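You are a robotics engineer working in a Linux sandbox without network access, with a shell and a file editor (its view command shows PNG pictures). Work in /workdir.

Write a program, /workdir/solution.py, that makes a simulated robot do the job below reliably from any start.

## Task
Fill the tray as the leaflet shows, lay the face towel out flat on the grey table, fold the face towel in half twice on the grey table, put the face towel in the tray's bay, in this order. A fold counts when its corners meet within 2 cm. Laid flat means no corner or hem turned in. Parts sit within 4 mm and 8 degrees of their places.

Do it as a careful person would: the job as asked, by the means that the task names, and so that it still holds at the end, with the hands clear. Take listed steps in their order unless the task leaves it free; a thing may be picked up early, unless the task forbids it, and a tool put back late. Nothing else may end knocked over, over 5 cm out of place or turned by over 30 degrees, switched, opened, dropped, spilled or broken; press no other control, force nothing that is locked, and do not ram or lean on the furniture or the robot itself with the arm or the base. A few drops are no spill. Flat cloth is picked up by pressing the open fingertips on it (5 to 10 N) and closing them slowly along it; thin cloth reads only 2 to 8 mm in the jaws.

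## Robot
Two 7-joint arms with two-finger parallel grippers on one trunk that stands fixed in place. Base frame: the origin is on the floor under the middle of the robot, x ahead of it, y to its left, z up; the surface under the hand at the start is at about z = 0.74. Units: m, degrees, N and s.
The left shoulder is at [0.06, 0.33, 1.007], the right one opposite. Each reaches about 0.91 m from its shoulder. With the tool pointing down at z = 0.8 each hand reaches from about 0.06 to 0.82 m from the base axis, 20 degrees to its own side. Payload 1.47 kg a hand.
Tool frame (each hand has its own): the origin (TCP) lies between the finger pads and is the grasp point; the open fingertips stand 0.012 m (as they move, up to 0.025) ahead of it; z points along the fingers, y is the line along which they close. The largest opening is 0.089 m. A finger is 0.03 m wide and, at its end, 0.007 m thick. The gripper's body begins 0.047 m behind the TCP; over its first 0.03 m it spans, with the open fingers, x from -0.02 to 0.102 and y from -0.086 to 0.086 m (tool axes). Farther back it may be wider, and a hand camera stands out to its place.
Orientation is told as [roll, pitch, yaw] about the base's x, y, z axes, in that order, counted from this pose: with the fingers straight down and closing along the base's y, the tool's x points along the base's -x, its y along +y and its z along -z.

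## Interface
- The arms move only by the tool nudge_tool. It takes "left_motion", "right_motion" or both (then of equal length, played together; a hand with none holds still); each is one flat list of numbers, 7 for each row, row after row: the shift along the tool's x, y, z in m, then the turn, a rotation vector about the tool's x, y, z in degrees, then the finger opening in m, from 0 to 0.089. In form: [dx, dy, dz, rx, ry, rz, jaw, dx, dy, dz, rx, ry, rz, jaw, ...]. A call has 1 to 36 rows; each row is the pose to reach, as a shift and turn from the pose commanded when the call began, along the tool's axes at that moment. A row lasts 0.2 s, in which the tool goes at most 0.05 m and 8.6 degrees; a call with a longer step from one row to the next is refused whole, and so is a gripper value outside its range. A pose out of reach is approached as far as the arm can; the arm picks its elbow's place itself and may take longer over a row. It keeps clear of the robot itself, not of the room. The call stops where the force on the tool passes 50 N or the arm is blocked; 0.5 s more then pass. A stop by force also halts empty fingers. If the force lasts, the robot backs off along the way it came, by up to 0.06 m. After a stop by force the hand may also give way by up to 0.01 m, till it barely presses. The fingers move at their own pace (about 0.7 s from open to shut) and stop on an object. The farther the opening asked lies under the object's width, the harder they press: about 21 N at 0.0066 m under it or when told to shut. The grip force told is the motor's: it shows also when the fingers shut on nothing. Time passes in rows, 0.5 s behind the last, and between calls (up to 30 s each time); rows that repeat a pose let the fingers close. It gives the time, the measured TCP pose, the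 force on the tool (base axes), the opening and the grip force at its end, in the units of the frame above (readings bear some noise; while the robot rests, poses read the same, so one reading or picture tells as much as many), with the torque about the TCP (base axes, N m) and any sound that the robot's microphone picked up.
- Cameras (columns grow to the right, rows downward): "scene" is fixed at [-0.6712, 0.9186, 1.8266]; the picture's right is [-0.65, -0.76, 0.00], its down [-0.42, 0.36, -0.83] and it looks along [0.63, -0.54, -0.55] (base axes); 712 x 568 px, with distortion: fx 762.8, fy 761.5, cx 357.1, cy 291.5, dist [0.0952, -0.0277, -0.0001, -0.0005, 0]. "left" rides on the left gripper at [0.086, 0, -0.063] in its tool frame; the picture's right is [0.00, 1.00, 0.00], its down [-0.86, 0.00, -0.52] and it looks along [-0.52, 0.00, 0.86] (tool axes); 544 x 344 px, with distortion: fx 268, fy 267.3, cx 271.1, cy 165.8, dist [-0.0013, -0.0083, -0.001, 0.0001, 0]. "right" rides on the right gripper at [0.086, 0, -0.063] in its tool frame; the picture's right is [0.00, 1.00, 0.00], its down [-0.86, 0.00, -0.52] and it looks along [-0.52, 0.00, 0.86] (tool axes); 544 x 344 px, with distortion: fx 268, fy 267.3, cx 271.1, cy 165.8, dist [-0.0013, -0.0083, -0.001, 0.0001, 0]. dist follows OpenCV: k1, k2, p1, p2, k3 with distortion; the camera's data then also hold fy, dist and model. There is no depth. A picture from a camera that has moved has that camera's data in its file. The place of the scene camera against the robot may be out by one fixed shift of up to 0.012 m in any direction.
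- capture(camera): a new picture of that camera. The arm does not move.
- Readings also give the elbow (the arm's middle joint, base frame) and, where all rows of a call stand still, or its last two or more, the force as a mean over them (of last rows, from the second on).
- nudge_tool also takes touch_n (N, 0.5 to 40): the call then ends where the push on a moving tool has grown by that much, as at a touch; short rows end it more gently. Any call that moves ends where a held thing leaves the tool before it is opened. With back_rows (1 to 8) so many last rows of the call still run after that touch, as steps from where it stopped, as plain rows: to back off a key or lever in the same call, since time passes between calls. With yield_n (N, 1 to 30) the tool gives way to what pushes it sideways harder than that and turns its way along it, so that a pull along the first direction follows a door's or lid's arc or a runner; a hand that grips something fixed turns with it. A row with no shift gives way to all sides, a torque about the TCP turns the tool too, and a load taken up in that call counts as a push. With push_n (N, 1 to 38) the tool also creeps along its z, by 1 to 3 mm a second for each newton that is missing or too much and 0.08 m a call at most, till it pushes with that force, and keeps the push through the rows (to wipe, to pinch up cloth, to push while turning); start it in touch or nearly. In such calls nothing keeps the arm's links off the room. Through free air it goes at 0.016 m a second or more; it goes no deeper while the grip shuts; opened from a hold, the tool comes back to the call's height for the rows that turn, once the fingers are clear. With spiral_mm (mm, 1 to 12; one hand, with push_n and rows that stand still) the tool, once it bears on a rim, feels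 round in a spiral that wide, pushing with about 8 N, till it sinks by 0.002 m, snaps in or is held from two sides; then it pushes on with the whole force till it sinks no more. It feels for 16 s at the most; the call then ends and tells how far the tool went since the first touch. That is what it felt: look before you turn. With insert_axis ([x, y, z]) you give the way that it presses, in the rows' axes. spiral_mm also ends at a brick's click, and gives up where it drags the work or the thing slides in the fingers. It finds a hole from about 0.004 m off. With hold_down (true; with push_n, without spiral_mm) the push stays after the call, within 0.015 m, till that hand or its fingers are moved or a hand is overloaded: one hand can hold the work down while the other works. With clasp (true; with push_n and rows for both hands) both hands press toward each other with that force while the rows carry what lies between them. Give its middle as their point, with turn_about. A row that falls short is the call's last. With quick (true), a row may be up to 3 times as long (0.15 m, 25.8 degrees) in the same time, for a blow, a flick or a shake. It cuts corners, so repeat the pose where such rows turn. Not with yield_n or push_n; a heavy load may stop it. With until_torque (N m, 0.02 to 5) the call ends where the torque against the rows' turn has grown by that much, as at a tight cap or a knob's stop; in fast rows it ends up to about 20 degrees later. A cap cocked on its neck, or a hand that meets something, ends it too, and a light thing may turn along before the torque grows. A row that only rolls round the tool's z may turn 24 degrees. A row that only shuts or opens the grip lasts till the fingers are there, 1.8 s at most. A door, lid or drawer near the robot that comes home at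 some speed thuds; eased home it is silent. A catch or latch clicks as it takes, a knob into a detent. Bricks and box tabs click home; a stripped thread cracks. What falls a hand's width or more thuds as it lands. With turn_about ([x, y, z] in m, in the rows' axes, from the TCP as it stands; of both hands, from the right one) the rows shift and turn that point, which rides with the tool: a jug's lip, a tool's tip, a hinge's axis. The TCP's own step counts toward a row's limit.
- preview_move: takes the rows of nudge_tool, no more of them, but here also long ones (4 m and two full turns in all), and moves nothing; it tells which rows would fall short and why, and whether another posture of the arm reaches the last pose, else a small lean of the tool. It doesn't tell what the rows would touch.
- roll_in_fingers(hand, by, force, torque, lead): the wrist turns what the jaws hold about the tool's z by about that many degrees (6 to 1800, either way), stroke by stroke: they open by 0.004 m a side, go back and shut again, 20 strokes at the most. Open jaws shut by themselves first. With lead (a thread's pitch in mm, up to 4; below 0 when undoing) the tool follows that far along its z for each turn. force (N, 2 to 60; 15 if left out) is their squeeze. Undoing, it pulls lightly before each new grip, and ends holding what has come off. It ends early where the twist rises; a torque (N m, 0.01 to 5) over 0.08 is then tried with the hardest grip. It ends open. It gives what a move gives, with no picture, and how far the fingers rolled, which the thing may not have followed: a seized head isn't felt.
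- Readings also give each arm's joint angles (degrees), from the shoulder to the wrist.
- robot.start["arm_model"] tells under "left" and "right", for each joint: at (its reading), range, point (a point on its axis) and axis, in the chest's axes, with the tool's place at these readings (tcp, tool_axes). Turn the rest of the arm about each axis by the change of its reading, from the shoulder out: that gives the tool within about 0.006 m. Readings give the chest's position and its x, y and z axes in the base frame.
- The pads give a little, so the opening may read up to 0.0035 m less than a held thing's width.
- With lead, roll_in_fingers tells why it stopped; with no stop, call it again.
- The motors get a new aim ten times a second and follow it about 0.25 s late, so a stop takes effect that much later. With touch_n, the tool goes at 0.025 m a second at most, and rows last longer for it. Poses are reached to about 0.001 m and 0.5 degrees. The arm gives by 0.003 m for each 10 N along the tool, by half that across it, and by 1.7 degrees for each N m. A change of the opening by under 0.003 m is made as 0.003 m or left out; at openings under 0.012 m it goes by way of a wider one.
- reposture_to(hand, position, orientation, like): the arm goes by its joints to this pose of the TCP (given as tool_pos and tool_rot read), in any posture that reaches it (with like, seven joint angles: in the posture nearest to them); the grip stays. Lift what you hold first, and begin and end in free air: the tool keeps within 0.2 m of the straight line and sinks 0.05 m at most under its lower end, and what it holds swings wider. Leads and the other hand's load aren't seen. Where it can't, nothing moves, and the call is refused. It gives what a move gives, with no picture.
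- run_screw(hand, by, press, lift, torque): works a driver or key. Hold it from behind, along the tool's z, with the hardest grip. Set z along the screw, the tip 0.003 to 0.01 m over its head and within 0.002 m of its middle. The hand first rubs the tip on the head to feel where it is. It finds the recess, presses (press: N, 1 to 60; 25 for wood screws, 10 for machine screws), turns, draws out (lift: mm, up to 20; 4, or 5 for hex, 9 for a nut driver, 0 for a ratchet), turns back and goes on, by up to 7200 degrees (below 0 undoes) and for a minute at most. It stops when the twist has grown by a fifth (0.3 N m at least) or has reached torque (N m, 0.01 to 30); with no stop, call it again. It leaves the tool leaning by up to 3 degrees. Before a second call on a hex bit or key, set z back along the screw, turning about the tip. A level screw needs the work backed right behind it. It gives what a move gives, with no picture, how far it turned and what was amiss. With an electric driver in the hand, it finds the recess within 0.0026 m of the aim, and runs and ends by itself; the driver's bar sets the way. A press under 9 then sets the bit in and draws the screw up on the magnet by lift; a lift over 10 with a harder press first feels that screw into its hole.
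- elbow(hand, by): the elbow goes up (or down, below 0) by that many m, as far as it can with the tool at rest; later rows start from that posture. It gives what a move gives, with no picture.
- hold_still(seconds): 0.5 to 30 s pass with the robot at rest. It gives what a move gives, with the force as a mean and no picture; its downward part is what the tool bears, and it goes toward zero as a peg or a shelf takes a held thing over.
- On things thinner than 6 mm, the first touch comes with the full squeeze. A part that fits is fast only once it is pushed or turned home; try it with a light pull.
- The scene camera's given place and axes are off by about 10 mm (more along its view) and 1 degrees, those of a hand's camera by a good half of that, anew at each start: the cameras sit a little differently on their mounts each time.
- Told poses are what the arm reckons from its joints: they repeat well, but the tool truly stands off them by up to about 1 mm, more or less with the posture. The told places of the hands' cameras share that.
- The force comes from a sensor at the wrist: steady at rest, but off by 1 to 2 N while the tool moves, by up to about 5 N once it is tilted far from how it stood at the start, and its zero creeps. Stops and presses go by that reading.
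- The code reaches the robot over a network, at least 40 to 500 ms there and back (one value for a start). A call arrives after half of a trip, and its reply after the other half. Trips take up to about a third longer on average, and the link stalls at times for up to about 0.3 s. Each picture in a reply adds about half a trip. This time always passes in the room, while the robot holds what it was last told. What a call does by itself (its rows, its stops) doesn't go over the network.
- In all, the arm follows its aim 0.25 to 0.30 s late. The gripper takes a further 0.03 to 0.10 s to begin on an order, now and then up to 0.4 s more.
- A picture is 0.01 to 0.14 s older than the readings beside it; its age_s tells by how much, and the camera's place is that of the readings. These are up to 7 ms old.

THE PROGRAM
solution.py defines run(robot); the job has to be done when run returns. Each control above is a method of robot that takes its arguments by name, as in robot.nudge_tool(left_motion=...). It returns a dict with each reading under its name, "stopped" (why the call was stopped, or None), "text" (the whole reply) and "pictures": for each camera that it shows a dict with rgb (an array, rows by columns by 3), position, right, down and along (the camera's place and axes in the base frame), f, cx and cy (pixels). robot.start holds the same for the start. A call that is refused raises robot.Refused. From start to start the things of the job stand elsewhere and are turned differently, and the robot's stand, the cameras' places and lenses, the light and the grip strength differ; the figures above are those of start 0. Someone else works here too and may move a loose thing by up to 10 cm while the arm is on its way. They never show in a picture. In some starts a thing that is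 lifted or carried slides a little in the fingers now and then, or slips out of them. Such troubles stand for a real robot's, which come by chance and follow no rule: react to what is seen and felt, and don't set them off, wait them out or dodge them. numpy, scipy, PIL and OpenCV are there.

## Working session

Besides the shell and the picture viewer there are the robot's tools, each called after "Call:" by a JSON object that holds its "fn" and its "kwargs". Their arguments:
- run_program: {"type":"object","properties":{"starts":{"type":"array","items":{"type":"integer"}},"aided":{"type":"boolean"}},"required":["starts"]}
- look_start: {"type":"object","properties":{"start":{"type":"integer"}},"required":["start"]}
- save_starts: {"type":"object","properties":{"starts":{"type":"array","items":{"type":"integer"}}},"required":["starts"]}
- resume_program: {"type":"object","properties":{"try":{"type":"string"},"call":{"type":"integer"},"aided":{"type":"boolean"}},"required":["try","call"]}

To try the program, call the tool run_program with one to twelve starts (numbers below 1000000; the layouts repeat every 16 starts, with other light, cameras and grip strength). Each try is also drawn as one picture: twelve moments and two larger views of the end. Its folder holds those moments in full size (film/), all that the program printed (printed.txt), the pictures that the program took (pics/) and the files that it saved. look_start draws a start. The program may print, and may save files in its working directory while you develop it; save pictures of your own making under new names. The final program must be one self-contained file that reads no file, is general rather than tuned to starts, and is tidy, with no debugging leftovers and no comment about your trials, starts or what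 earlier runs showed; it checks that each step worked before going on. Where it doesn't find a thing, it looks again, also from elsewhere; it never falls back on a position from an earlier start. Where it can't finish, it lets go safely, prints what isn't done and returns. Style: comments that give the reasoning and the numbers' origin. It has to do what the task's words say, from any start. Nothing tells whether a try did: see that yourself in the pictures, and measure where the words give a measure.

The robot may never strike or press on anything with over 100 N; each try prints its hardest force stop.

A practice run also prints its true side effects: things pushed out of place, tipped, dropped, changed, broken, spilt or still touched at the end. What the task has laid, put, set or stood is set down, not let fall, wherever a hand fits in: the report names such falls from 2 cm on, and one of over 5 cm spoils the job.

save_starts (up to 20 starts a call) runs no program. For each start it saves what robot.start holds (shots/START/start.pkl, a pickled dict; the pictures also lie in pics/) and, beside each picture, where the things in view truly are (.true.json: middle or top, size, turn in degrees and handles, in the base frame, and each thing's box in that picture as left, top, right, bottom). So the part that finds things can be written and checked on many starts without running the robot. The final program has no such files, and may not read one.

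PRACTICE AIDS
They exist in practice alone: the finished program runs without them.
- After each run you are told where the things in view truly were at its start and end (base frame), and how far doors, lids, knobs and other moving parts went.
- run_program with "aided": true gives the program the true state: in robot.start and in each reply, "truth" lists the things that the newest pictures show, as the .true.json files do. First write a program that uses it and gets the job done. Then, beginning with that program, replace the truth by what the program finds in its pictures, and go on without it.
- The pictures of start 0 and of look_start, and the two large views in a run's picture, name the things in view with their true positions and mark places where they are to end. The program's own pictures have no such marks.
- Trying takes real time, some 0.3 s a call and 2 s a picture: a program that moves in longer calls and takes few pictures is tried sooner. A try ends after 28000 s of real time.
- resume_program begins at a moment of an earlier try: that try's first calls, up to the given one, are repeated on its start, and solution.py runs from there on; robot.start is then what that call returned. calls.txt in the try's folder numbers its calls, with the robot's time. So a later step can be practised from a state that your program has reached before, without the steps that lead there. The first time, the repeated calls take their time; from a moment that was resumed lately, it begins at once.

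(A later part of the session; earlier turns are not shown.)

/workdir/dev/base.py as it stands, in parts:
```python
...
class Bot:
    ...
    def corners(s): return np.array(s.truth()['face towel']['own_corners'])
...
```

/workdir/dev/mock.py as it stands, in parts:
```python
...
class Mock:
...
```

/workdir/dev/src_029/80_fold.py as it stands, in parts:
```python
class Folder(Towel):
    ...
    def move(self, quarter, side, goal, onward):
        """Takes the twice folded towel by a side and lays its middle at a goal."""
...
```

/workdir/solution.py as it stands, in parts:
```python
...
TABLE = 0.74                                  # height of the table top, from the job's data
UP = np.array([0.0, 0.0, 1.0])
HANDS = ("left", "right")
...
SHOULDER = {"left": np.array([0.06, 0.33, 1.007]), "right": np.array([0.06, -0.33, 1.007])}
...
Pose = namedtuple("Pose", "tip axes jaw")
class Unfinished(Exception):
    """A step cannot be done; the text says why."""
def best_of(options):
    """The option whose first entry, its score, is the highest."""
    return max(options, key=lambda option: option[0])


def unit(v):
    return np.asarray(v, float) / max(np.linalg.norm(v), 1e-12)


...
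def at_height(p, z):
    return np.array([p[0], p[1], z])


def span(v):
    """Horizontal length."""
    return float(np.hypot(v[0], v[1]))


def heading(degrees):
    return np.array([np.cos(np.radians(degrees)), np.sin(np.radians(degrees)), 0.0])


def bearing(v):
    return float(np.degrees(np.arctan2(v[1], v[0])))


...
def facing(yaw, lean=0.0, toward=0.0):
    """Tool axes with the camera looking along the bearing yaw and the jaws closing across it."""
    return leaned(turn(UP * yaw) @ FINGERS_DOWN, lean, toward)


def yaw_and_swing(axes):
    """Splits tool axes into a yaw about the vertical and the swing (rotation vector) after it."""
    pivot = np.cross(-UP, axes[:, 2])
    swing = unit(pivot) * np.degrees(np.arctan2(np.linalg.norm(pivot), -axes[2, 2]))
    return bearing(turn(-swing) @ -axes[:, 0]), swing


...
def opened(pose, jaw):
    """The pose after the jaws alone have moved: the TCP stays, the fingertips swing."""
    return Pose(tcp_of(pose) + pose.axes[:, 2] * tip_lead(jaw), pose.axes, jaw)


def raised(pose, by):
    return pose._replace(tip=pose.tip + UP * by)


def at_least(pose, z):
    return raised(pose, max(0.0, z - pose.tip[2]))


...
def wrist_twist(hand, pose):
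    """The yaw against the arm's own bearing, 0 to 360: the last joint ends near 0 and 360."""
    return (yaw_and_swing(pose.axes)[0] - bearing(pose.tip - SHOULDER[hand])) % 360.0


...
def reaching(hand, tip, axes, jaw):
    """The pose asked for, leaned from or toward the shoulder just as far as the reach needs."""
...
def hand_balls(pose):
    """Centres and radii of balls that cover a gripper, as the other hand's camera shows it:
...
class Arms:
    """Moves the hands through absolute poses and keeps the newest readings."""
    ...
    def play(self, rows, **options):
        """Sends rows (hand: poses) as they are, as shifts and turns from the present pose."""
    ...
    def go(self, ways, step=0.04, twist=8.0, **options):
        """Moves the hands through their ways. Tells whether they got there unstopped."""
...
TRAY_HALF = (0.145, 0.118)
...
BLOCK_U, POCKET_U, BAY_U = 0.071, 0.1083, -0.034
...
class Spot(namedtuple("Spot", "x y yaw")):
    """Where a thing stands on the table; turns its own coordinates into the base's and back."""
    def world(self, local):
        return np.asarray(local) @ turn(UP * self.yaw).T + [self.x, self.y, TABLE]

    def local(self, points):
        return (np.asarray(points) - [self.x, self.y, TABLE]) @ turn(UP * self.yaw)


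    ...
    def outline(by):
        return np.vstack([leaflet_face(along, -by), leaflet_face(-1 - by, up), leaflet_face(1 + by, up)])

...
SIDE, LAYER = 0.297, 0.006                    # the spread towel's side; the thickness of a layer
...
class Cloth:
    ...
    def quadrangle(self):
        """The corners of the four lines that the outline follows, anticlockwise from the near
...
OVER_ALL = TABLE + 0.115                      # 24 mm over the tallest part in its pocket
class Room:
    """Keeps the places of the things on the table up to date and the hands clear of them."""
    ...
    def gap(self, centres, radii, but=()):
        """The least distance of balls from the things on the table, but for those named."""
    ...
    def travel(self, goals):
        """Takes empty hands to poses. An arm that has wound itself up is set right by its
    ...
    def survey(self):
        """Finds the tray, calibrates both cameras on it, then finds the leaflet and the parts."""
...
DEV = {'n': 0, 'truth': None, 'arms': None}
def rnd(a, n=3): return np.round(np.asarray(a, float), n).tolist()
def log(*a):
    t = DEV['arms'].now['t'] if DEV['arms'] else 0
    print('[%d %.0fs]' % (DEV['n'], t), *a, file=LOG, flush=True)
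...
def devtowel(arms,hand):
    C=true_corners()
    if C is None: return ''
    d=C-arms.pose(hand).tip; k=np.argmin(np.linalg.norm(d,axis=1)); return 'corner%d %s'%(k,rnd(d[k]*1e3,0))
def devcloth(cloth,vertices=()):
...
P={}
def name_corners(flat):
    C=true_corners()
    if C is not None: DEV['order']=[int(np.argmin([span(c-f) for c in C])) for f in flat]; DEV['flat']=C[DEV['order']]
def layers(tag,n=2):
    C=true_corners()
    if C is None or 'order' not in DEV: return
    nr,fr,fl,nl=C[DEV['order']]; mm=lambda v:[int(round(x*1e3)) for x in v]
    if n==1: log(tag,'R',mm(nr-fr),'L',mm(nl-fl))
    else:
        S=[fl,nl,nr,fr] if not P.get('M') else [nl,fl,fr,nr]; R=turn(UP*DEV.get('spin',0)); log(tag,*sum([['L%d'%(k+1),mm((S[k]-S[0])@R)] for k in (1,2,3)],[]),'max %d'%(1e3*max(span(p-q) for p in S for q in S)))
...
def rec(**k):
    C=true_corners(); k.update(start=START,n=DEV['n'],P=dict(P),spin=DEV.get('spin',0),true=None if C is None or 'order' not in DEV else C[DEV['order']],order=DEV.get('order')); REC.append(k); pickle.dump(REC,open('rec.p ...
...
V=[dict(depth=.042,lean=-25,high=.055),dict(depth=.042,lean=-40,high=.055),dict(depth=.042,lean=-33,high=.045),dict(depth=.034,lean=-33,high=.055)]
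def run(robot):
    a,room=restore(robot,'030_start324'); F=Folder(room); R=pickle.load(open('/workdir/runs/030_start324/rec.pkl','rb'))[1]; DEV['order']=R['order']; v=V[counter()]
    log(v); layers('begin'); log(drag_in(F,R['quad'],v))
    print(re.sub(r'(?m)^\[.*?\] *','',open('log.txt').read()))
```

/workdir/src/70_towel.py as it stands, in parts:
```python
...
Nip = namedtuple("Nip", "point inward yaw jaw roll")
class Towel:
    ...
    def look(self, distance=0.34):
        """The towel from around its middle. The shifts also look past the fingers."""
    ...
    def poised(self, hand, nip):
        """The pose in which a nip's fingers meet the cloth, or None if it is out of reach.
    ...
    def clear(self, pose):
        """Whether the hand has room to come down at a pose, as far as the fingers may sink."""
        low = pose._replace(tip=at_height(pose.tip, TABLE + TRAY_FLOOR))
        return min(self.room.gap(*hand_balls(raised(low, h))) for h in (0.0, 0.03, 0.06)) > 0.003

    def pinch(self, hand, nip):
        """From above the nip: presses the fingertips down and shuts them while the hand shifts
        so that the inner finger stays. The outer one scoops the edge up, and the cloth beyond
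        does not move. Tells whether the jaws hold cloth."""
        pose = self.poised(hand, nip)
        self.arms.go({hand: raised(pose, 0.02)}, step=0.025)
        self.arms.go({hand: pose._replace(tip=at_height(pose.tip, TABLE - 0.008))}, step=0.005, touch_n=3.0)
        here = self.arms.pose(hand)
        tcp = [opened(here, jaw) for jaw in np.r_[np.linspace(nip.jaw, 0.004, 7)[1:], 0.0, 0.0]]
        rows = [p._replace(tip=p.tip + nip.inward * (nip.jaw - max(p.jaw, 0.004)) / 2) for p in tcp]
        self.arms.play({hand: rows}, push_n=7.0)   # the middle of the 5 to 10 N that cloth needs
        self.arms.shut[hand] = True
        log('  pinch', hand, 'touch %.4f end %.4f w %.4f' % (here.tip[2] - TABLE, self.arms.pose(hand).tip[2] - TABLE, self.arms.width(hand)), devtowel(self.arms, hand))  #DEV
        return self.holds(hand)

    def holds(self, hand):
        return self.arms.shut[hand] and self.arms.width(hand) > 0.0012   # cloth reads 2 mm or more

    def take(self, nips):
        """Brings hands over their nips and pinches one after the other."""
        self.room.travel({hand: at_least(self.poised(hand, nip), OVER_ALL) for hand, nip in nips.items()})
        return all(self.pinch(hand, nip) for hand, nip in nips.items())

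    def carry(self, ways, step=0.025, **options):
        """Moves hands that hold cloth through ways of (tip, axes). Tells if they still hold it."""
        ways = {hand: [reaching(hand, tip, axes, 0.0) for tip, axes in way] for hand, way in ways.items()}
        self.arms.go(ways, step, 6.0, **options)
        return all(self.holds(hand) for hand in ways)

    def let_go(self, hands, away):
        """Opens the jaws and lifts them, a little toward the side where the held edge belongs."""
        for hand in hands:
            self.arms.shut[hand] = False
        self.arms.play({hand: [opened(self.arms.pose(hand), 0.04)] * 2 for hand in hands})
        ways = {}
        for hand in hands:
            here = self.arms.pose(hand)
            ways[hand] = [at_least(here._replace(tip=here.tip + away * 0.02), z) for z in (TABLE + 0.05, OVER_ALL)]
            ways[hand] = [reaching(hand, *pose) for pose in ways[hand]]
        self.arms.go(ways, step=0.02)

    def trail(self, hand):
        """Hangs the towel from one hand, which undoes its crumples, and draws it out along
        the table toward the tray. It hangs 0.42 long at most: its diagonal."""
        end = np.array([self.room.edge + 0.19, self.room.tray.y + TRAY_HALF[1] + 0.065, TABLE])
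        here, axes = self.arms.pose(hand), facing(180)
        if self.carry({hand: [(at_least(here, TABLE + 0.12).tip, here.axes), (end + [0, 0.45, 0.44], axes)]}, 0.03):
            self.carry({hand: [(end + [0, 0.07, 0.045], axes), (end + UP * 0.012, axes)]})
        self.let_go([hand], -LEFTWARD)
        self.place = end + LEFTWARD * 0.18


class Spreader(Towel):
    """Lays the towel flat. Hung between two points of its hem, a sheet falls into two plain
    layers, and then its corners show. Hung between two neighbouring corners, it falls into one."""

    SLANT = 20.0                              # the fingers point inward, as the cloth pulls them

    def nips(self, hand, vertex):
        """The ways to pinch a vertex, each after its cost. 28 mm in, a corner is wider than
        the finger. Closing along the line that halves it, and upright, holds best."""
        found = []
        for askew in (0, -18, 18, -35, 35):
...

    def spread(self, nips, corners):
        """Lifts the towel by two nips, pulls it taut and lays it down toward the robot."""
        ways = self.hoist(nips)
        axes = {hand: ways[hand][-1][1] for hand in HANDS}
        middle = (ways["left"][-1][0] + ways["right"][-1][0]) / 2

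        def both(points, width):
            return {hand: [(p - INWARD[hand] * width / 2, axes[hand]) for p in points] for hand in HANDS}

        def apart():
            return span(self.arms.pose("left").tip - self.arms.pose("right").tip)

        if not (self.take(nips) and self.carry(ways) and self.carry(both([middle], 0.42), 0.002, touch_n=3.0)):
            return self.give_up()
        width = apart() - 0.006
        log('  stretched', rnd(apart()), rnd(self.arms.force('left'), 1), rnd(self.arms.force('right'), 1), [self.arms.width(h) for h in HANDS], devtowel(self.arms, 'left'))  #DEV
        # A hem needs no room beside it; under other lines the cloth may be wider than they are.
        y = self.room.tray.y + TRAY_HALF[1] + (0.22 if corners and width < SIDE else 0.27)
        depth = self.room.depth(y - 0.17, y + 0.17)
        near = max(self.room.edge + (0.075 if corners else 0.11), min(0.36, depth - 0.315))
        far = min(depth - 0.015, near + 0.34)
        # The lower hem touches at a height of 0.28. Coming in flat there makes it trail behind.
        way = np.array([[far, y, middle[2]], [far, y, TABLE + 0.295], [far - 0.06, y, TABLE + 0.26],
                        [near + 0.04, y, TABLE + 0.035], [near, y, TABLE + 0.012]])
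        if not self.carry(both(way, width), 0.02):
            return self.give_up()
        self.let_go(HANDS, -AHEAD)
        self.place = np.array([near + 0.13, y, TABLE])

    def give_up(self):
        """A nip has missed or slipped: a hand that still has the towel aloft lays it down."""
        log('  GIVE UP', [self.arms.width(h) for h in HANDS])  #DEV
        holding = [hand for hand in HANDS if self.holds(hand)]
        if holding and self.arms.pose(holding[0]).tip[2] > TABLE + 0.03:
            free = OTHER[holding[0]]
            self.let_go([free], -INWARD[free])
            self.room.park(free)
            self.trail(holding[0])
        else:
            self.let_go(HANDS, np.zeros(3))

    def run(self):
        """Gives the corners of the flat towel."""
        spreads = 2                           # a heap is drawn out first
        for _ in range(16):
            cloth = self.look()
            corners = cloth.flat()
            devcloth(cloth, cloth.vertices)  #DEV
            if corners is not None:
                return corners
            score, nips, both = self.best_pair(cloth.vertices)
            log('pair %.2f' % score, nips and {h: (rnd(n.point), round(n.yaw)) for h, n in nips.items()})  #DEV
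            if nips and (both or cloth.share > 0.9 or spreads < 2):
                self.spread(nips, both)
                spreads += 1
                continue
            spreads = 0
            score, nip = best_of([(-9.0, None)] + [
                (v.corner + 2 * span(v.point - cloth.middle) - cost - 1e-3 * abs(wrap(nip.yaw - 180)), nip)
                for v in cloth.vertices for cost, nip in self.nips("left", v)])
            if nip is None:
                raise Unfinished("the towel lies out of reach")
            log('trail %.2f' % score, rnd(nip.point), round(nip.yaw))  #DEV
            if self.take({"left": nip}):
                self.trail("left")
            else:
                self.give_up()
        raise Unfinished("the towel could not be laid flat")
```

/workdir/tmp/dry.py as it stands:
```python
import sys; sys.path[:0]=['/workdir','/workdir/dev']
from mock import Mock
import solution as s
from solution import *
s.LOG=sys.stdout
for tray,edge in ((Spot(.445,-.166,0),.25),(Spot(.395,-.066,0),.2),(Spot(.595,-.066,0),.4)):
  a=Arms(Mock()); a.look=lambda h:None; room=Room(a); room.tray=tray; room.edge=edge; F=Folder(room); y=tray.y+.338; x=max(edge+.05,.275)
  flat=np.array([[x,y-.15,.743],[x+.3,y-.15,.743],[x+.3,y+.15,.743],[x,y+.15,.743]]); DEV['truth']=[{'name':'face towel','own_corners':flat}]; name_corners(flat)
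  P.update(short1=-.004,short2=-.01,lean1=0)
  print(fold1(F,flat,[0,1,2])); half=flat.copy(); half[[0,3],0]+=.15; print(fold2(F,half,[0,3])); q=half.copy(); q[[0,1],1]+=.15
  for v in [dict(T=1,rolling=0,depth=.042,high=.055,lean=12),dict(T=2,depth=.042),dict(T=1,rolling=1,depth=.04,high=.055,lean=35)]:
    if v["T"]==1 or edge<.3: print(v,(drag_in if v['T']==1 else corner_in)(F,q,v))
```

```bash
cd /workdir; mkdir -p dev/src_039; cp src/*.py dev/src_039/; python3 - <<'E'
s=open('src/70_towel.py').read()
a=s.index('    def pinch(self, hand, nip):'); b=s.index('    def carry(self, ways')
s=s[:a]+'''    def holds(self, hand):
        return self.arms.shut[hand] and self.arms.width(hand) > 0.0012   # cloth reads 2 mm or more

    def touch(self, poses):
        """Brings hands over poses and sets their open fingertips on the cloth there."""
        self.room.travel({hand: at_least(pose, OVER_ALL) for hand, pose in poses.items()})
        self.arms.go({hand: raised(pose, 0.02) for hand, pose in poses.items()}, step=0.025)
        for hand, pose in poses.items():
            down = pose._replace(tip=at_height(pose.tip, TABLE - 0.008))
            self.arms.go({hand: down}, step=0.005, touch_n=3.0)

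    def gather(self, ways, push):
        """Shuts the jaws along the cloth under a push. A hand with a way moves along it by as
        much as its fingers close, so that one of them stays put. Tells if all hold cloth."""
        rows = {}
        for hand, way in ways.items():
            here = self.arms.pose(hand)
            closing = [opened(here, jaw) for jaw in np.r_[np.linspace(here.jaw, 0.004, 7)[1:], 0, 0]]
            rows[hand] = [p._replace(tip=p.tip + way * (here.jaw - max(p.jaw, 0.004)) / 2)
                          for p in closing]
        self.arms.play(rows, push_n=push)
        self.arms.shut.update(dict.fromkeys(ways, True))
        for hand in ways: log('  pinch', hand, 'end %.4f w %.4f' % (self.arms.pose(hand).tip[2] - TABLE, self.arms.width(hand)), devtowel(self.arms, hand))  #DEV
        return all(self.holds(hand) for hand in ways)

    def take(self, nips):
        """Pinches the towel's edge: the outer finger scoops it up against the inner one, and
        the cloth beyond does not move. Two hands shut together, or one would pull the edge from
        under the other. 7 N is the middle of the push that cloth needs."""
        poses = {hand: self.poised(hand, nip) for hand, nip in nips.items()}
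        if not all(pose and self.clear(pose) for pose in poses.values()):
            log('  NO ROOM', poses)  #DEV
            return False
        self.touch(poses)
        return self.gather({hand: nip.inward for hand, nip in nips.items()}, 7.0)

'''+s[b:]
a=s.index('    def give_up(self):'); b=s.index('    def run(self):')
give=s[a:b]; s=s[:a]+s[b:]
a=s.index('\n\nclass Spreader')
s=s[:a]+'\n'+give+'''    def pluck(self, point):
        """Pinches up the top layer alone, with narrow jaws and a light push, lifts the towel
        straight off whatever it lies on, and draws it out. That undoes folds."""
        yaws = bearing(point - SHOULDER["left"]) + np.arange(60, 301, 30)
        poses = [reaching("left", at_height(point, TABLE + 0.02), facing(yaw), 0.03) for yaw in yaws]
        pose = best_of((min(self.room.gap(*hand_balls(p)), 0.02)
                        - 1e-5 * abs(wrist_twist("left", p) - 180), p) for p in poses)[1]
        self.touch({"left": raised(pose, 0.03)})
        if self.gather({"left": np.zeros(3)}, 5.0):
            self.carry({"left": [(at_height(point, TABLE + 0.4), pose.axes)]})
        self.give_up()
'''+s[a:]
a=s.index('        # A hem needs no room beside it;'); b=s.index('        if not self.carry(both(way, width), 0.02):')
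s=s[:a]+'''        y, near, far = self.site(corners and width < SIDE)
        # The lower hem touches at a height of 0.28. Where there is room, coming in flat there
        # makes it trail behind.
        drag = np.clip(far - near - 0.285, 0.0, 0.055)
        way = np.array([[far, y, middle[2]], [far, y, TABLE + 0.295], [far - drag, y, TABLE + 0.26],
                        [near + 0.04, y, TABLE + 0.035], [near, y, TABLE + 0.012]])
'''+s[b:]
a=s.index('    def spread(self, nips, corners):')
s=s[:a]+'''    def site(self, by_hem=True):
        """Where to lay the towel: its middle's y, and the x at which the hands end and begin.
        It goes as near the tray as lets the left hand pinch its near corner upright: that takes
        0.25 between wrist and shoulder. Held by other than a hem, it needs more room all round."""
        aside, rim = (0.22, 0.06) if by_hem else (0.27, 0.11)
        for y in self.room.tray.y + TRAY_HALF[1] + np.arange(aside, 0.385, 0.01):
            depth = self.room.depth(y - 0.17, y + 0.17)
            near = max(self.room.edge + rim, min(0.365, depth - 0.33))
            if not by_hem or span([near - 0.045, y + 0.13, 0.0] - SHOULDER["left"]) > 0.25:
                break
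        return y, near, min(depth - 0.015, near + 0.34)

    def at_site(self, corners):
        """Whether a flat towel lies squarely enough at its site to be folded there."""
        y, near, _ = self.site()
        ideal = np.array([[0, -0.5], [1, -0.5], [1, 0.5], [0, 0.5]]) * SIDE + [near - 0.02, y]
        log('  off site', rnd((corners[:, :2] - ideal) * 1e3, 0))  #DEV
        return np.abs(corners[:, :2] - ideal).max() < 0.04

'''+s[a:]
s=s.replace("            if corners is not None:\n                return corners","            if corners is not None and self.at_site(corners):\n                return corners")
s=s.replace('''            if nip is None:
                raise Unfinished("the towel lies out of reach")
            log('trail %.2f' % score, rnd(nip.point), round(nip.yaw))  #DEV
            if self.take({"left": nip}):
''','''            log('trail %.2f' % score, nip and (rnd(nip.point), round(nip.yaw)))  #DEV
            if nip is None:
                self.pluck(cloth.outline.mean(0))
            elif self.take({"left": nip}):
''')
open('src/70_towel.py','w').write(s)
open('src/80_fold.py','w').write('''

class Folder(Spreader):
    """Folds the flat towel's near half over its far half, then the right half over the left,
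    and draws it into the tray's bay. Quadrangles run anticlockwise from the near right corner."""

    # The way of a held edge: the share of its travel, and its height over the end. A flatter
    # arc rolls the bend along and drags the lower half; a higher one would lift that half.
    ARC = ((0.03, 0.03), (0.12, 0.063), (0.3, 0.097), (0.5, 0.11), (0.7, 0.095), (0.85, 0.063),
           (0.94, 0.03), (1.0, 0.0))

    def arc(self, hand, end, lean=0.0):
        """The way (tip, axes) over to an end, the fingers leaning back as the cloth trails."""
        here = self.arms.pose(hand)
        yaw, back = yaw_and_swing(here.axes)[0], bearing(here.tip - end)
        return [(at_height(here.tip + f * (end - here.tip), end[2] + rise),
                 facing(yaw, lean * min(1.0, f / 0.7), back)) for f, rise in self.ARC]

    def open_one_side(self, hands, toward, jaw):
        """Opens the jaws while the hands shift so that only the finger on that side moves."""
        rows = {}
        for hand in hands:
            here, width = self.arms.pose(hand), self.arms.width(hand)
            across = here.axes[:, 1] * np.sign(here.axes[:, 1] @ toward)
            rows[hand] = [Pose(here.tip + across * (j - width) / 2, here.axes, j)
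                          for j in np.r_[np.linspace(width, jaw, 6)[1:], jaw]]
            self.arms.shut[hand] = False
        self.arms.play(rows)

    def withdraw(self, hands, shifts):
        poses = {hand: self.arms.pose(hand) for hand in hands}
        self.arms.go({hand: [reaching(hand, p.tip + shift, p.axes, p.jaw) for shift in shifts]
                      for hand, p in poses.items()}, step=0.013)

    def first(self, flat):
        """Two hands bring the near corners over the far ones."""
        near_right, far_right, far_left, near_left = flat
        ahead = unit(far_left + far_right - near_left - near_right)
        leftward = np.cross(UP, ahead)
        sides = {"left": (near_left, far_left, -1), "right": (near_right, far_right, 1)}
        if not self.take({hand: Nip(near + ahead * 0.024 + leftward * side * P.get('inset', 0.02), ahead,
                                    bearing(ahead) - 90 * side, 0.042, 6.0)
                          for hand, (near, _, side) in sides.items()}):
            return False
        # The held hem falls 20 mm beyond the fingers. It is set 6 mm to the left, because the
        # second fold pushes it out again: as the inner layer, it has the shorter way round.
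        ends = {hand: far - ahead * 0.020 + leftward * ((self.arms.pose(hand).tip - near) @ leftward + P.get('shift', 0.005))
                for hand, (near, far, _) in sides.items()}
        if not self.carry({hand: self.arc(hand, at_height(ends[hand], TABLE + 0.015))
                           for hand in HANDS}, 0.016):
            return False
        layers('  end1', 1)  #DEV
        rec(stage='end1', tips=[self.arms.pose(h).tip for h in HANDS], ends=ends)  #DEV
        self.open_one_side(HANDS, ahead, 0.045)
        self.withdraw(HANDS, (UP * 0.02, UP * 0.1))
        self.place = flat.mean(0) + ahead * SIDE / 4
        return True

    def second(self, half):
        """The left hand brings the right edge over the left one; the right hand can't reach."""
        near_right, far_right, far_left, near_left = half
        leftward = unit(far_left - far_right)
        start = far_right + unit(near_right - far_right) * P.get('ex', 0.06)
        nip = Nip(start + leftward * 0.036 + UP * LAYER, leftward, bearing(leftward) + 90, 0.056, 10.0)
        if not self.take({"left": nip}):
            return False
        # The edge goes to its mirror image, and lands 20 mm beyond the fingers.
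        end = start + leftward * (2 * (half.mean(0) - start) @ leftward - P.get('short2', 0.022))
        if not self.carry({"left": self.arc("left", at_height(end, TABLE + 0.024), 50.0)}, 0.016):
            return False
        layers('  end2')  #DEV
        rec(stage='end2', tips=[self.arms.pose('left').tip], ends=end)  #DEV
        self.open_one_side(["left"], -leftward, 0.035)
        self.withdraw(["left"], (leftward * 0.035 + UP * 0.003, leftward * 0.06 + UP * 0.1))
        self.place = half.mean(0) + leftward * SIDE / 4
        return True

    def stow(self, quarter):
        """Draws the towel by its closed edge over the tray's low wall. Hanging, its layers
        would slide on each other, and so they would in the sharp bend under upright fingers."""
        tray, inward = self.room.tray, np.cross(UP, unit(quarter[1] - quarter[0]))
        point = at_height(quarter[:2].mean(0) + inward * 0.042, TABLE + 3.5 * LAYER)
        yaw = bearing(inward) + 90
        if not self.take({"left": Nip(point, inward, yaw, 0.064, 12.0)}):
            return False
        layers('  pinched')  #DEV
        u, v, _ = tray.local(self.arms.pose("left").tip)
        lane, wall, end = BAY_U - 0.005, TRAY_HALF[1], -0.046
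        # Off the table; into line with the bay; over the wall; down, and upright again.
        way = (((u, v - 0.01, 0.03), yaw, 18), ((lane + 0.02, v - 0.07, 0.035), yaw - 20, 36),
               ((lane - 0.005, wall + 0.085, 0.05), tray.yaw + 175, 36),
               ((lane, wall - 0.04, 0.05), tray.yaw + 180, 36),
               ((lane, wall - 0.09, 0.04), tray.yaw + 180, 36),
               ((lane, end, 0.03), tray.yaw + 180, 36), ((lane, end + 0.01, 0.024), tray.yaw + 180, 0))
        if not self.carry({"left": [(tray.world(p), facing(yaw, lean, yaw + 90))
                                    for p, yaw, lean in way]}, 0.012):
            return False
        self.open_one_side(["left"], heading(tray.yaw - 90), 0.055)
        self.withdraw(["left"], (UP * 0.02, UP * 0.1))
        self.place = tray.world([BAY_U, 0.0, 0.0])
        return True
''')
open('dev/h1.py','w').write('''def run(robot):
    a=Arms(robot); DEV['truth']=robot.start.get('truth'); room=Room(a); room.survey(); F=Folder(room); k=START//16
    P.update(cap=380,ex=[.045,.06,.075][k%3])
    try:
        flat=F.run(); name_corners(flat); log('CYCLE',P); rec(stage=0,quad=flat)
        if not F.first(flat): return log('FAIL1')
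        c=F.look(.26); devcloth(c); layers('FOLD1',1); half,stray=c.quadrangle(); rec(stage=1,quad=half,stray=stray)
        if not F.second(half): return log('FAIL2')
        c=F.look(.22); devcloth(c); layers('FOLD2'); q,stray=c.quadrangle(); rec(stage=2,quad=q,stray=stray)
        if not F.stow(q): return log('FAIL3')
        c=F.look(.22); devcloth(c); layers('STOW'); q,stray=c.quadrangle(); rec(stage=3,quad=q,stray=stray)
    except Unfinished as e: log('UNFINISHED',e)
CAP=1
''')
open('tmp/dry.py','w').write('''import sys; sys.path[:0]=['/workdir','/workdir/dev']
from mock import Mock
import solution as s
from solution import *
s.LOG=sys.stdout
for tray,edge,lf in ((Spot(.445,-.166,0),.25,.652),(Spot(.445,-.166,0),.25,.684),(Spot(.395,-.118,0),.2,.628),(Spot(.595,-.066,0),.4,.804),(Spot(.444,-.267,0),.25,.688),(Spot(.495,-.216,0),.3,.705)):
  a=Arms(Mock()); a.look=lambda h:None; room=Room(a); room.tray=tray; room.edge=edge; room.leaflet=Spot(lf,tray.y+.28,0); F=Folder(room); y,x,far=F.site(); print('SITE',tray,rnd([y,x,far])); x-=.02
  flat=np.array([[x,y-.15,.743],[x+.3,y-.15,.743],[x+.3,y+.15,.743],[x,y+.15,.743]])
  print(F.at_site(flat),F.first(flat)); half=flat.copy(); half[[0,3],0]+=.15; print(F.second(half)); q=half.copy(); q[[0,1],1]+=.15
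  print(F.stow(q)); F.pluck(tray.world([0,.04,0])); print(a.now['t'])
''')
E
sh dev/build.sh h1; cd tmp; python3 dry.py 2>&1 | grep -v pinch
```

```text
SITE Spot(x=0.445, y=-0.166, yaw=0) [0.332, 0.322, 0.637]
[0 0s]   off site [[0.0, -2.0], [3.0, -2.0], [3.0, 2.0], [0.0, 2.0]]
True True
True
True
[28 88s]   GIVE UP [0.008, np.float64(0.045)]
110.20000000000002
SITE Spot(x=0.445, y=-0.166, yaw=0) [0.172, 0.354, 0.669]
[35 110s]   off site [[0.0, -2.0], [3.0, -2.0], [3.0, 1.0], [0.0, 1.0]]
True True
True
True
[63 86s]   GIVE UP [0.008, np.float64(0.045)]
107.60000000000001
SITE Spot(x=0.395, y=-0.118, yaw=0) [0.36, 0.298, 0.613]
[70 108s]   off site [[0.0, -2.0], [3.0, -2.0], [3.0, 2.0], [0.0, 2.0]]
True True
True
True
[98 88s]   GIVE UP [0.008, np.float64(0.045)]
110.20000000000002
SITE Spot(x=0.595, y=-0.066, yaw=0) [0.272, 0.46, 0.789]
[105 110s]   off site [[0.0, -2.0], [3.0, -2.0], [3.0, 2.0], [0.0, 2.0]]
True True
True
True
[133 85s]   GIVE UP [0.008, np.float64(0.045)]
106.60000000000002
SITE Spot(x=0.444, y=-0.267, yaw=0) [0.071, 0.358, 0.673]
[140 107s]   off site [[0.0, -2.0], [3.0, -2.0], [3.0, 2.0], [0.0, 2.0]]
True True
True
True
[168 86s]   GIVE UP [0.008, np.float64(0.045)]
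108.00000000000001
SITE Spot(x=0.495, y=-0.216, yaw=0) [0.122, 0.365, 0.69]
[175 108s]   off site [[0.0, -2.0], [3.0, -2.0], [3.0, 2.0], [0.0, 2.0]]
True True
True
True
[203 85s]   GIVE UP [0.008, np.float64(0.045)]
107.00000000000001
```

Call:
{"fn": "run_program", "kwargs": {"starts": [400,430,438,463,466,483,497,516,536,554,571,589], "aided": true}}

```text
start 400: the program ran to its end; ended at 253 s after 98 calls; force stops 0; side effects: none; picture: runs/040_start400/film.png
truly, at the start (base frame, m): small soap dish middle [0.271, -0.368, 0.751], turned 2.0 degrees; bath foam bottle middle [0.435, -0.279, 0.782], turned 3.0 degrees; lip balm stick middle [0.355, -0.342, 0.771], turned -43.0 degrees; body oil bottle middle [0.233, -0.275, 0.776], turned 54.0 degrees; foot soak jar middle [0.532, -0.431, 0.766], turned -95.0 degrees; round guest soap middle [0.541, -0.295, 0.751], turned -22.0 degrees; face towel middle [0.396, 0.225, 0.757], its own corners [[0.352, 0.264, 0.743], [0.299, 0.169, 0.743], [0.554, 0.208, 0.743], [0.37, 0.334, 0.751]], 40% lying open; grey table top [0.57, 0.109, 0.74], turned 90.0 degrees; tray's bay top [0.361, -0.117, 0.746], turned 90.0 degrees; leaflet middle [0.727, 0.175, 0.873], turned -86.0 degrees; guest tray middle [0.395, -0.117, 0.751], turned -90.0 degrees
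truly, at the end (base frame, m): small soap dish middle [0.271, -0.368, 0.751], turned 2.0 degrees; bath foam bottle middle [0.435, -0.279, 0.782], turned 3.0 degrees; lip balm stick middle [0.355, -0.342, 0.771], turned -43.0 degrees; body oil bottle middle [0.233, -0.275, 0.776], turned 54.0 degrees; foot soak jar middle [0.532, -0.431, 0.766], turned -95.0 degrees; round guest soap middle [0.541, -0.295, 0.751], turned -22.0 degrees; face towel middle [0.359, -0.122, 0.759], its own corners [[0.432, -0.06, 0.754], [0.429, -0.064, 0.749], [0.422, -0.047, 0.766], [0.428, -0.043, 0.75]], 26% lying open; grey table top [0.57, 0.109, 0.74], turned 90.0 degrees; tray's bay top [0.361, -0.117, 0.746], turned 90.0 degrees; guest tray middle [0.395, -0.117, 0.751], turned -90.0 degrees

start 430: the program ran to its end; ended at 391 s after 131 calls; force stops 0; side effects: none; picture: runs/040_start430/film.png
truly, at the start (base frame, m): small soap dish middle [0.513, -0.412, 0.751], turned 6.0 degrees; bath foam bottle middle [0.419, -0.378, 0.782], turned -71.0 degrees; lip balm stick middle [0.78, -0.339, 0.771], turned -55.0 degrees; body oil bottle middle [0.438, -0.324, 0.776], turned 159.0 degrees; foot soak jar middle [0.412, -0.434, 0.766], turned -180.0 degrees; round guest soap middle [0.663, -0.281, 0.751], turned 115.0 degrees; face towel middle [0.491, 0.204, 0.76], its own corners [[0.464, 0.231, 0.743], [0.383, 0.168, 0.743], [0.622, 0.105, 0.743], [0.488, 0.297, 0.754]], 42% lying open; grey table top [0.62, 0.059, 0.74], turned 90.0 degrees; tray's bay top [0.411, -0.167, 0.746], turned 90.0 degrees; leaflet middle [0.75, 0.045, 0.873], turned -92.0 degrees; guest tray middle [0.445, -0.166, 0.751], turned -90.0 degrees
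truly, at the end (base frame, m): small soap dish middle [0.513, -0.412, 0.751], turned 6.0 degrees; bath foam bottle middle [0.419, -0.378, 0.782], turned -71.0 degrees; lip balm stick middle [0.78, -0.339, 0.771], turned -55.0 degrees; body oil bottle middle [0.438, -0.324, 0.776], turned 159.0 degrees; foot soak jar middle [0.412, -0.434, 0.766], turned -180.0 degrees; round guest soap middle [0.663, -0.281, 0.751], turned 115.0 degrees; face towel middle [0.535, 0.31, 0.746], its own corners [[0.613, 0.452, 0.743], [0.617, 0.452, 0.755], [0.595, 0.159, 0.756], [0.595, 0.158, 0.743]], 51% lying open; grey table top [0.62, 0.059, 0.74], turned 90.0 degrees; tray's bay top [0.411, -0.167, 0.746], turned 90.0 degrees; leaflet middle [0.75, 0.045, 0.873], turned -92.0 degrees; guest tray middle [0.445, -0.166, 0.751], turned -90.0 degrees

start 438: the program ran to its end; ended at 406 s after 152 calls; force stops 0; side effects: none; picture: runs/040_start438/film.png
truly, at the start (base frame, m): small soap dish middle [0.75, -0.361, 0.751], turned -162.0 degrees; bath foam bottle middle [0.88, -0.253, 0.782], turned 1.0 degrees; lip balm stick middle [0.53, -0.309, 0.771], turned -5.0 degrees; body oil bottle middle [0.587, -0.323, 0.776], turned -175.0 degrees; foot soak jar middle [0.646, -0.356, 0.766], turned 121.0 degrees; round guest soap middle [0.709, -0.251, 0.751], turned 60.0 degrees; face towel middle [0.633, 0.264, 0.757], its own corners [[0.599, 0.331, 0.743], [0.51, 0.251, 0.743], [0.748, 0.189, 0.743], [0.751, 0.354, 0.745]], 41% lying open; grey table top [0.77, 0.159, 0.74], turned 90.0 degrees; tray's bay top [0.561, -0.066, 0.746], turned 90.0 degrees; guest tray middle [0.595, -0.066, 0.751], turned -90.0 degrees
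truly, at the end (base frame, m): small soap dish middle [0.75, -0.361, 0.751], turned -162.0 degrees; bath foam bottle middle [0.88, -0.253, 0.782], turned 1.0 degrees; lip balm stick middle [0.53, -0.309, 0.771], turned -5.0 degrees; body oil bottle middle [0.587, -0.323, 0.776], turned -175.0 degrees; foot soak jar middle [0.646, -0.356, 0.766], turned 121.0 degrees; round guest soap middle [0.709, -0.251, 0.751], turned 60.0 degrees; face towel middle [0.669, 0.337, 0.753], its own corners [[0.741, 0.404, 0.743], [0.736, 0.406, 0.75], [0.738, 0.414, 0.757], [0.742, 0.4, 0.76]], 26% lying open; grey table top [0.77, 0.159, 0.74], turned 90.0 degrees; tray's bay top [0.561, -0.066, 0.746], turned 90.0 degrees; leaflet middle [0.9, 0.139, 0.873], turned -89.0 degrees

start 463: the program ran to its end; ended at 228 s after 94 calls; force stops 0; side effects: none; picture: runs/040_start463/film.png
truly, at the start (base frame, m): small soap dish middle [0.478, -0.232, 0.751], turned -169.0 degrees; bath foam bottle middle [0.737, -0.329, 0.782], turned 107.0 degrees; lip balm stick middle [0.7, -0.274, 0.771], turned -161.0 degrees; body oil bottle middle [0.734, -0.127, 0.776], turned 38.0 degrees; foot soak jar middle [0.697, -0.428, 0.766], turned -167.0 degrees; round guest soap middle [0.54, -0.308, 0.751], turned -91.0 degrees; face towel middle [0.601, 0.304, 0.758], its own corners [[0.56, 0.377, 0.743], [0.485, 0.288, 0.743], [0.735, 0.198, 0.743], [0.623, 0.429, 0.744]], 42% lying open; grey table top [0.72, 0.159, 0.74], turned 90.0 degrees; tray's bay top [0.511, -0.066, 0.746], turned 90.0 degrees; ball roller middle [0.52, -1.005, 0.758], turned -90.0 degrees
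truly, at the end (base frame, m): small soap dish middle [0.478, -0.232, 0.751], turned -169.0 degrees; bath foam bottle middle [0.737, -0.329, 0.782], turned 107.0 degrees; lip balm stick middle [0.7, -0.274, 0.771], turned -161.0 degrees; body oil bottle middle [0.734, -0.127, 0.776], turned 38.0 degrees; foot soak jar middle [0.697, -0.428, 0.766], turned -167.0 degrees; round guest soap middle [0.54, -0.308, 0.751], turned -91.0 degrees; face towel middle [0.61, 0.242, 0.746], its own corners [[0.691, 0.387, 0.751], [0.695, 0.377, 0.743], [0.665, 0.084, 0.743], [0.67, 0.097, 0.753]], 52% lying open; grey table top [0.72, 0.159, 0.74], turned 90.0 degrees; tray's bay top [0.511, -0.066, 0.746], turned 90.0 degrees; guest tray middle [0.545, -0.066, 0.751], turned -90.0 degrees; leaflet middle [0.914, 0.1, 0.873], turned -100.0 degrees

start 466: the program ran to its end; ended at 330 s after 126 calls; force stops 0; side effects: none; picture: runs/040_start466/film.png
truly, at the start (base frame, m): small soap dish middle [0.514, -0.401, 0.751], turned 129.0 degrees; bath foam bottle middle [0.452, -0.537, 0.782], turned -12.0 degrees; lip balm stick middle [0.512, -0.47, 0.771], turned 152.0 degrees; body oil bottle middle [0.387, -0.453, 0.776], turned 102.0 degrees; foot soak jar middle [0.742, -0.279, 0.766], turned -107.0 degrees; round guest soap middle [0.381, -0.379, 0.751], turned -74.0 degrees; face towel middle [0.498, 0.092, 0.761], its own corners [[0.476, 0.124, 0.743], [0.392, 0.055, 0.743], [0.601, -0.023, 0.743], [0.494, 0.173, 0.786]], 35% lying open; grey table top [0.67, 0.009, 0.74], turned 90.0 degrees; tray's bay top [0.461, -0.216, 0.746], turned 90.0 degrees; guest tray middle [0.495, -0.216, 0.751], turned -90.0 degrees; leaflet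 middle [0.803, 0.013, 0.873], turned -96.0 degrees
truly, at the end (base frame, m): small soap dish middle [0.514, -0.401, 0.751], turned 129.0 degrees; bath foam bottle middle [0.452, -0.537, 0.782], turned -12.0 degrees; lip balm stick middle [0.512, -0.47, 0.771], turned 152.0 degrees; body oil bottle middle [0.387, -0.453, 0.776], turned 102.0 degrees; foot soak jar middle [0.742, -0.279, 0.766], turned -107.0 degrees; round guest soap middle [0.381, -0.379, 0.751], turned -74.0 degrees; face towel middle [0.451, -0.22, 0.759], its own corners [[0.522, -0.161, 0.749], [0.518, -0.145, 0.763], [0.52, -0.14, 0.755], [0.521, -0.158, 0.754]], 26% lying open; grey table top [0.67, 0.009, 0.74], turned 90.0 degrees; tray's bay top [0.461, -0.216, 0.746], turned 90.0 degrees; guest tray middle [0.495, -0.216, 0.751], turned -90.0 degrees; leaflet middle [0.803, 0.013, 0.873], turned -96.0 degrees

start 483: the program ran to its end; ended at 303 s after 124 calls; force stops 0; side effects: none; picture: runs/040_start483/film.png
truly, at the start (base frame, m): small soap dish middle [0.587, -0.301, 0.751], turned -178.0 degrees; bath foam bottle middle [0.421, -0.366, 0.782], turned -103.0 degrees; lip balm stick middle [0.506, -0.355, 0.771], turned -40.0 degrees; body oil bottle middle [0.549, -0.449, 0.776], turned -22.0 degrees; foot soak jar middle [0.459, -0.302, 0.766], turned -82.0 degrees; round guest soap middle [0.642, -0.393, 0.751], turned 115.0 degrees; face towel middle [0.582, 0.253, 0.758], its own corners [[0.542, 0.292, 0.743], [0.472, 0.217, 0.743], [0.719, 0.157, 0.743], [0.587, 0.359, 0.747]], 43% lying open; grey table top [0.67, 0.109, 0.74], turned 90.0 degrees; tray's bay top [0.461, -0.116, 0.746], turned 90.0 degrees; guest tray middle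 [0.495, -0.116, 0.751], turned -90.0 degrees
truly, at the end (base frame, m): small soap dish middle [0.587, -0.301, 0.751], turned -178.0 degrees; bath foam bottle middle [0.421, -0.366, 0.782], turned -103.0 degrees; lip balm stick middle [0.506, -0.355, 0.771], turned -40.0 degrees; body oil bottle middle [0.549, -0.449, 0.776], turned -22.0 degrees; foot soak jar middle [0.459, -0.302, 0.766], turned -82.0 degrees; round guest soap middle [0.642, -0.393, 0.751], turned 115.0 degrees; face towel middle [0.461, -0.114, 0.76], its own corners [[0.528, -0.051, 0.749], [0.518, -0.049, 0.773], [0.538, -0.041, 0.766], [0.539, -0.049, 0.759]], 26% lying open; grey table top [0.67, 0.109, 0.74], turned 90.0 degrees; tray's bay top [0.461, -0.116, 0.746], turned 90.0 degrees; guest tray middle [0.495, -0.116, 0.751], turned -90.0 degrees; leaflet middle [0.858, 0.014, 0.873], turned -85.0 degrees

start 497: the program ran to its end; ended at 402 s after 152 calls; force stops 0; side effects: none; picture: runs/040_start497/film.png
truly, at the start (base frame, m): small soap dish middle [0.73, -0.233, 0.751], turned 152.0 degrees; bath foam bottle middle [0.642, -0.333, 0.782], turned -134.0 degrees; lip balm stick middle [0.431, -0.398, 0.771], turned -15.0 degrees; body oil bottle middle [0.346, -0.281, 0.776], turned -133.0 degrees; foot soak jar middle [0.454, -0.317, 0.766], turned -40.0 degrees; round guest soap middle [0.371, -0.397, 0.751], turned 55.0 degrees; face towel middle [0.505, 0.151, 0.761], its own corners [[0.489, 0.205, 0.743], [0.401, 0.146, 0.743], [0.629, 0.029, 0.753], [0.518, 0.242, 0.783]], 31% lying open; grey table top [0.62, 0.109, 0.74], turned 90.0 degrees; tray's bay top [0.411, -0.117, 0.746], turned 90.0 degrees; guest tray middle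 [0.445, -0.116, 0.751], turned -90.0 degrees; leaflet middle [0.806, 0.139, 0.873], turned -97.0 degrees
truly, at the end (base frame, m): small soap dish middle [0.73, -0.233, 0.751], turned 152.0 degrees; bath foam bottle middle [0.642, -0.333, 0.782], turned -134.0 degrees; lip balm stick middle [0.431, -0.398, 0.771], turned -15.0 degrees; foot soak jar middle [0.454, -0.317, 0.766], turned -40.0 degrees; face towel middle [0.49, 0.201, 0.744], its own corners [[0.352, 0.358, 0.743], [0.338, 0.068, 0.743], [0.571, 0.048, 0.743], [0.588, 0.343, 0.743]], 91% lying open; grey table top [0.62, 0.109, 0.74], turned 90.0 degrees; tray's bay top [0.411, -0.117, 0.746], turned 90.0 degrees; guest tray middle [0.445, -0.116, 0.751], turned -90.0 degrees

start 516: the program ran to its end; ended at 302 s after 119 calls; force stops 0; side effects: none; picture: runs/040_start516/film.png
truly, at the start (base frame, m): small soap dish middle [0.347, -0.463, 0.751], turned -158.0 degrees; bath foam bottle middle [0.471, -0.324, 0.782], turned 50.0 degrees; lip balm stick middle [0.635, -0.459, 0.771], turned -105.0 degrees; body oil bottle middle [0.744, -0.301, 0.776], turned 115.0 degrees; foot soak jar middle [0.396, -0.385, 0.766], turned -176.0 degrees; round guest soap middle [0.582, -0.417, 0.751], turned 75.0 degrees; face towel middle [0.489, 0.144, 0.758], its own corners [[0.453, 0.208, 0.743], [0.371, 0.123, 0.743], [0.61, 0.029, 0.743], [0.518, 0.266, 0.745]], 43% lying open; grey table top [0.62, 0.059, 0.74], turned 90.0 degrees; tray's bay top [0.411, -0.167, 0.746], turned 90.0 degrees; guest tray middle [0.445, -0.166, 0.751], turned -90.0 degrees; leaflet middle [0.783, 0.049, 0.873], turned -94.0 degrees
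truly, at the end (base frame, m): small soap dish middle [0.347, -0.463, 0.751], turned -158.0 degrees; bath foam bottle middle [0.471, -0.324, 0.782], turned 50.0 degrees; lip balm stick middle [0.635, -0.459, 0.771], turned -105.0 degrees; body oil bottle middle [0.744, -0.301, 0.776], turned 115.0 degrees; foot soak jar middle [0.396, -0.385, 0.766], turned -176.0 degrees; round guest soap middle [0.582, -0.417, 0.751], turned 75.0 degrees; face towel middle [0.404, -0.162, 0.759], its own corners [[0.481, -0.101, 0.751], [0.463, -0.09, 0.77], [0.469, -0.087, 0.76], [0.479, -0.095, 0.762]], 26% lying open; grey table top [0.62, 0.059, 0.74], turned 90.0 degrees; tray's bay top [0.411, -0.167, 0.746], turned 90.0 degrees; guest tray middle [0.445, -0.166, 0.751], turned -90.0 degrees; leaflet middle [0.783, 0.049, 0.873], turned -94.0 degrees

start 536: the program ran to its end; ended at 290 s after 121 calls; force stops 0; side effects: none; picture: runs/040_start536/film.png
truly, at the start (base frame, m): small soap dish middle [0.508, -0.367, 0.751], turned -76.0 degrees; bath foam bottle middle [0.632, -0.387, 0.782], turned 155.0 degrees; lip balm stick middle [0.434, -0.393, 0.771], turned -50.0 degrees; body oil bottle middle [0.822, -0.356, 0.776], turned 105.0 degrees; foot soak jar middle [0.596, -0.321, 0.766], turned 97.0 degrees; round guest soap middle [0.453, -0.487, 0.751], turned -165.0 degrees; face towel middle [0.535, 0.157, 0.762], its own corners [[0.508, 0.201, 0.743], [0.434, 0.127, 0.743], [0.673, 0.077, 0.743], [0.527, 0.235, 0.779]], 33% lying open; grey table top [0.72, 0.059, 0.74], turned 90.0 degrees; tray's bay top [0.511, -0.166, 0.746], turned 90.0 degrees; guest tray middle [0.545, -0.166, 0.751], turned -90.0 degrees
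truly, at the end (base frame, m): small soap dish middle [0.508, -0.367, 0.751], turned -76.0 degrees; bath foam bottle middle [0.632, -0.387, 0.782], turned 155.0 degrees; lip balm stick middle [0.434, -0.393, 0.771], turned -50.0 degrees; body oil bottle middle [0.822, -0.356, 0.776], turned 105.0 degrees; foot soak jar middle [0.596, -0.321, 0.766], turned 97.0 degrees; round guest soap middle [0.453, -0.487, 0.751], turned -165.0 degrees; face towel middle [0.502, -0.184, 0.759], its own corners [[0.573, -0.126, 0.754], [0.574, -0.125, 0.749], [0.574, -0.113, 0.769], [0.568, -0.107, 0.752]], 25% lying open; grey table top [0.72, 0.059, 0.74], turned 90.0 degrees; tray's bay top [0.511, -0.166, 0.746], turned 90.0 degrees; guest tray middle [0.545, -0.166, 0.751], turned -90.0 degrees; leaflet middle [0.904, 0.036, 0.873], turned -100.0 degrees

start 554: the program ran to its end; ended at 381 s after 147 calls; force stops 0; side effects: none; picture: runs/040_start554/film.png
truly, at the start (base frame, m): small soap dish middle [0.359, -0.419, 0.751], turned 118.0 degrees; bath foam bottle middle [0.69, -0.374, 0.782], turned -109.0 degrees; lip balm stick middle [0.522, -0.485, 0.771], turned -151.0 degrees; body oil bottle middle [0.319, -0.318, 0.776], turned 76.0 degrees; foot soak jar middle [0.669, -0.308, 0.766], turned 68.0 degrees; round guest soap middle [0.61, -0.394, 0.751], turned 16.0 degrees; face towel middle [0.495, 0.142, 0.759], its own corners [[0.488, 0.19, 0.743], [0.385, 0.145, 0.743], [0.615, 0.031, 0.743], [0.543, 0.236, 0.744]], 40% lying open; grey table top [0.62, 0.059, 0.74], turned 90.0 degrees; tray's bay top [0.411, -0.167, 0.746], turned 90.0 degrees; guest tray middle [0.445, -0.166, 0.751], turned -90.0 degrees
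truly, at the end (base frame, m): small soap dish middle [0.359, -0.419, 0.751], turned 118.0 degrees; bath foam bottle middle [0.69, -0.374, 0.782], turned -109.0 degrees; lip balm stick middle [0.522, -0.485, 0.771], turned -151.0 degrees; body oil bottle middle [0.319, -0.318, 0.776], turned 76.0 degrees; foot soak jar middle [0.669, -0.308, 0.766], turned 68.0 degrees; round guest soap middle [0.61, -0.394, 0.751], turned 16.0 degrees; face towel middle [0.443, 0.339, 0.744], its own corners [[0.531, 0.489, 0.743], [0.297, 0.477, 0.753], [0.301, 0.192, 0.749], [0.54, 0.192, 0.743]], 89% lying open; grey table top [0.62, 0.059, 0.74], turned 90.0 degrees; tray's bay top [0.411, -0.167, 0.746], turned 90.0 degrees; guest tray middle [0.445, -0.166, 0.751], turned -90.0 degrees

start 571: the program ran to its end; ended at 396 s after 155 calls; force stops 0; side effects: none; picture: runs/040_start571/film.png
truly, at the start (base frame, m): small soap dish middle [0.299, -0.304, 0.751], turned -4.0 degrees; bath foam bottle middle [0.335, -0.394, 0.782], turned 143.0 degrees; lip balm stick middle [0.627, -0.083, 0.771], turned 178.0 degrees; body oil bottle middle [0.41, -0.317, 0.776], turned 57.0 degrees; foot soak jar middle [0.539, -0.342, 0.766], turned 103.0 degrees; round guest soap middle [0.478, -0.281, 0.751], turned 174.0 degrees; face towel middle [0.488, 0.254, 0.761], its own corners [[0.442, 0.29, 0.743], [0.394, 0.183, 0.743], [0.649, 0.246, 0.743], [0.472, 0.362, 0.745]], 34% lying open; grey table top [0.62, 0.109, 0.74], turned 90.0 degrees; tray's bay top [0.411, -0.117, 0.746], turned 90.0 degrees; guest tray middle [0.445, -0.116, 0.751], turned -90.0 degrees; leaflet middle [0.813, 0.098, 0.873], turned -101.0 degrees
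truly, at the end (base frame, m): small soap dish middle [0.299, -0.304, 0.751], turned -4.0 degrees; bath foam bottle middle [0.335, -0.394, 0.782], turned 143.0 degrees; lip balm stick middle [0.627, -0.083, 0.771], turned 178.0 degrees; body oil bottle middle [0.41, -0.317, 0.776], turned 57.0 degrees; foot soak jar middle [0.539, -0.342, 0.766], turned 103.0 degrees; round guest soap middle [0.478, -0.281, 0.751], turned 174.0 degrees; face towel middle [0.401, -0.121, 0.759], its own corners [[0.47, -0.055, 0.753], [0.472, -0.059, 0.749], [0.465, -0.047, 0.765], [0.467, -0.042, 0.754]], 26% lying open; grey table top [0.62, 0.109, 0.74], turned 90.0 degrees; tray's bay top [0.411, -0.117, 0.746], turned 90.0 degrees; guest tray middle [0.445, -0.116, 0.751], turned -90.0 degrees

start 589: the program ran to its end; ended at 286 s after 110 calls; force stops 0; side effects: none; picture: runs/040_start589/film.png
truly, at the start (base frame, m): small soap dish middle [0.404, -0.351, 0.751], turned -65.0 degrees; bath foam bottle middle [0.774, -0.23, 0.782], turned -13.0 degrees; lip balm stick middle [0.596, -0.341, 0.771], turned -50.0 degrees; body oil bottle middle [0.779, -0.375, 0.776], turned 121.0 degrees; foot soak jar middle [0.426, -0.503, 0.766], turned 139.0 degrees; round guest soap middle [0.57, -0.437, 0.751], turned 33.0 degrees; face towel middle [0.575, 0.2, 0.758], its own corners [[0.561, 0.255, 0.743], [0.461, 0.224, 0.743], [0.676, 0.1, 0.744], [0.677, 0.279, 0.745]], 35% lying open; grey table top [0.67, 0.059, 0.74], turned 90.0 degrees; tray's bay top [0.461, -0.166, 0.746], turned 90.0 degrees; guest tray middle [0.495, -0.166, 0.751], turned -90.0 degrees; leaflet middle [0.864, 0.033, 0.873], turned -77.0 degrees
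truly, at the end (base frame, m): small soap dish middle [0.404, -0.351, 0.751], turned -65.0 degrees; bath foam bottle middle [0.774, -0.23, 0.782], turned -13.0 degrees; lip balm stick middle [0.596, -0.341, 0.771], turned -50.0 degrees; body oil bottle middle [0.779, -0.375, 0.776], turned 121.0 degrees; foot soak jar middle [0.426, -0.503, 0.766], turned 139.0 degrees; round guest soap middle [0.57, -0.437, 0.751], turned 33.0 degrees; face towel middle [0.453, -0.172, 0.759], its own corners [[0.523, -0.09, 0.761], [0.522, -0.107, 0.755], [0.519, -0.114, 0.749], [0.518, -0.093, 0.772]], 26% lying open; grey table top [0.67, 0.059, 0.74], turned 90.0 degrees; tray's bay top [0.461, -0.166, 0.746], turned 90.0 degrees; guest tray middle [0.495, -0.166, 0.751], turned -90.0 degrees
```

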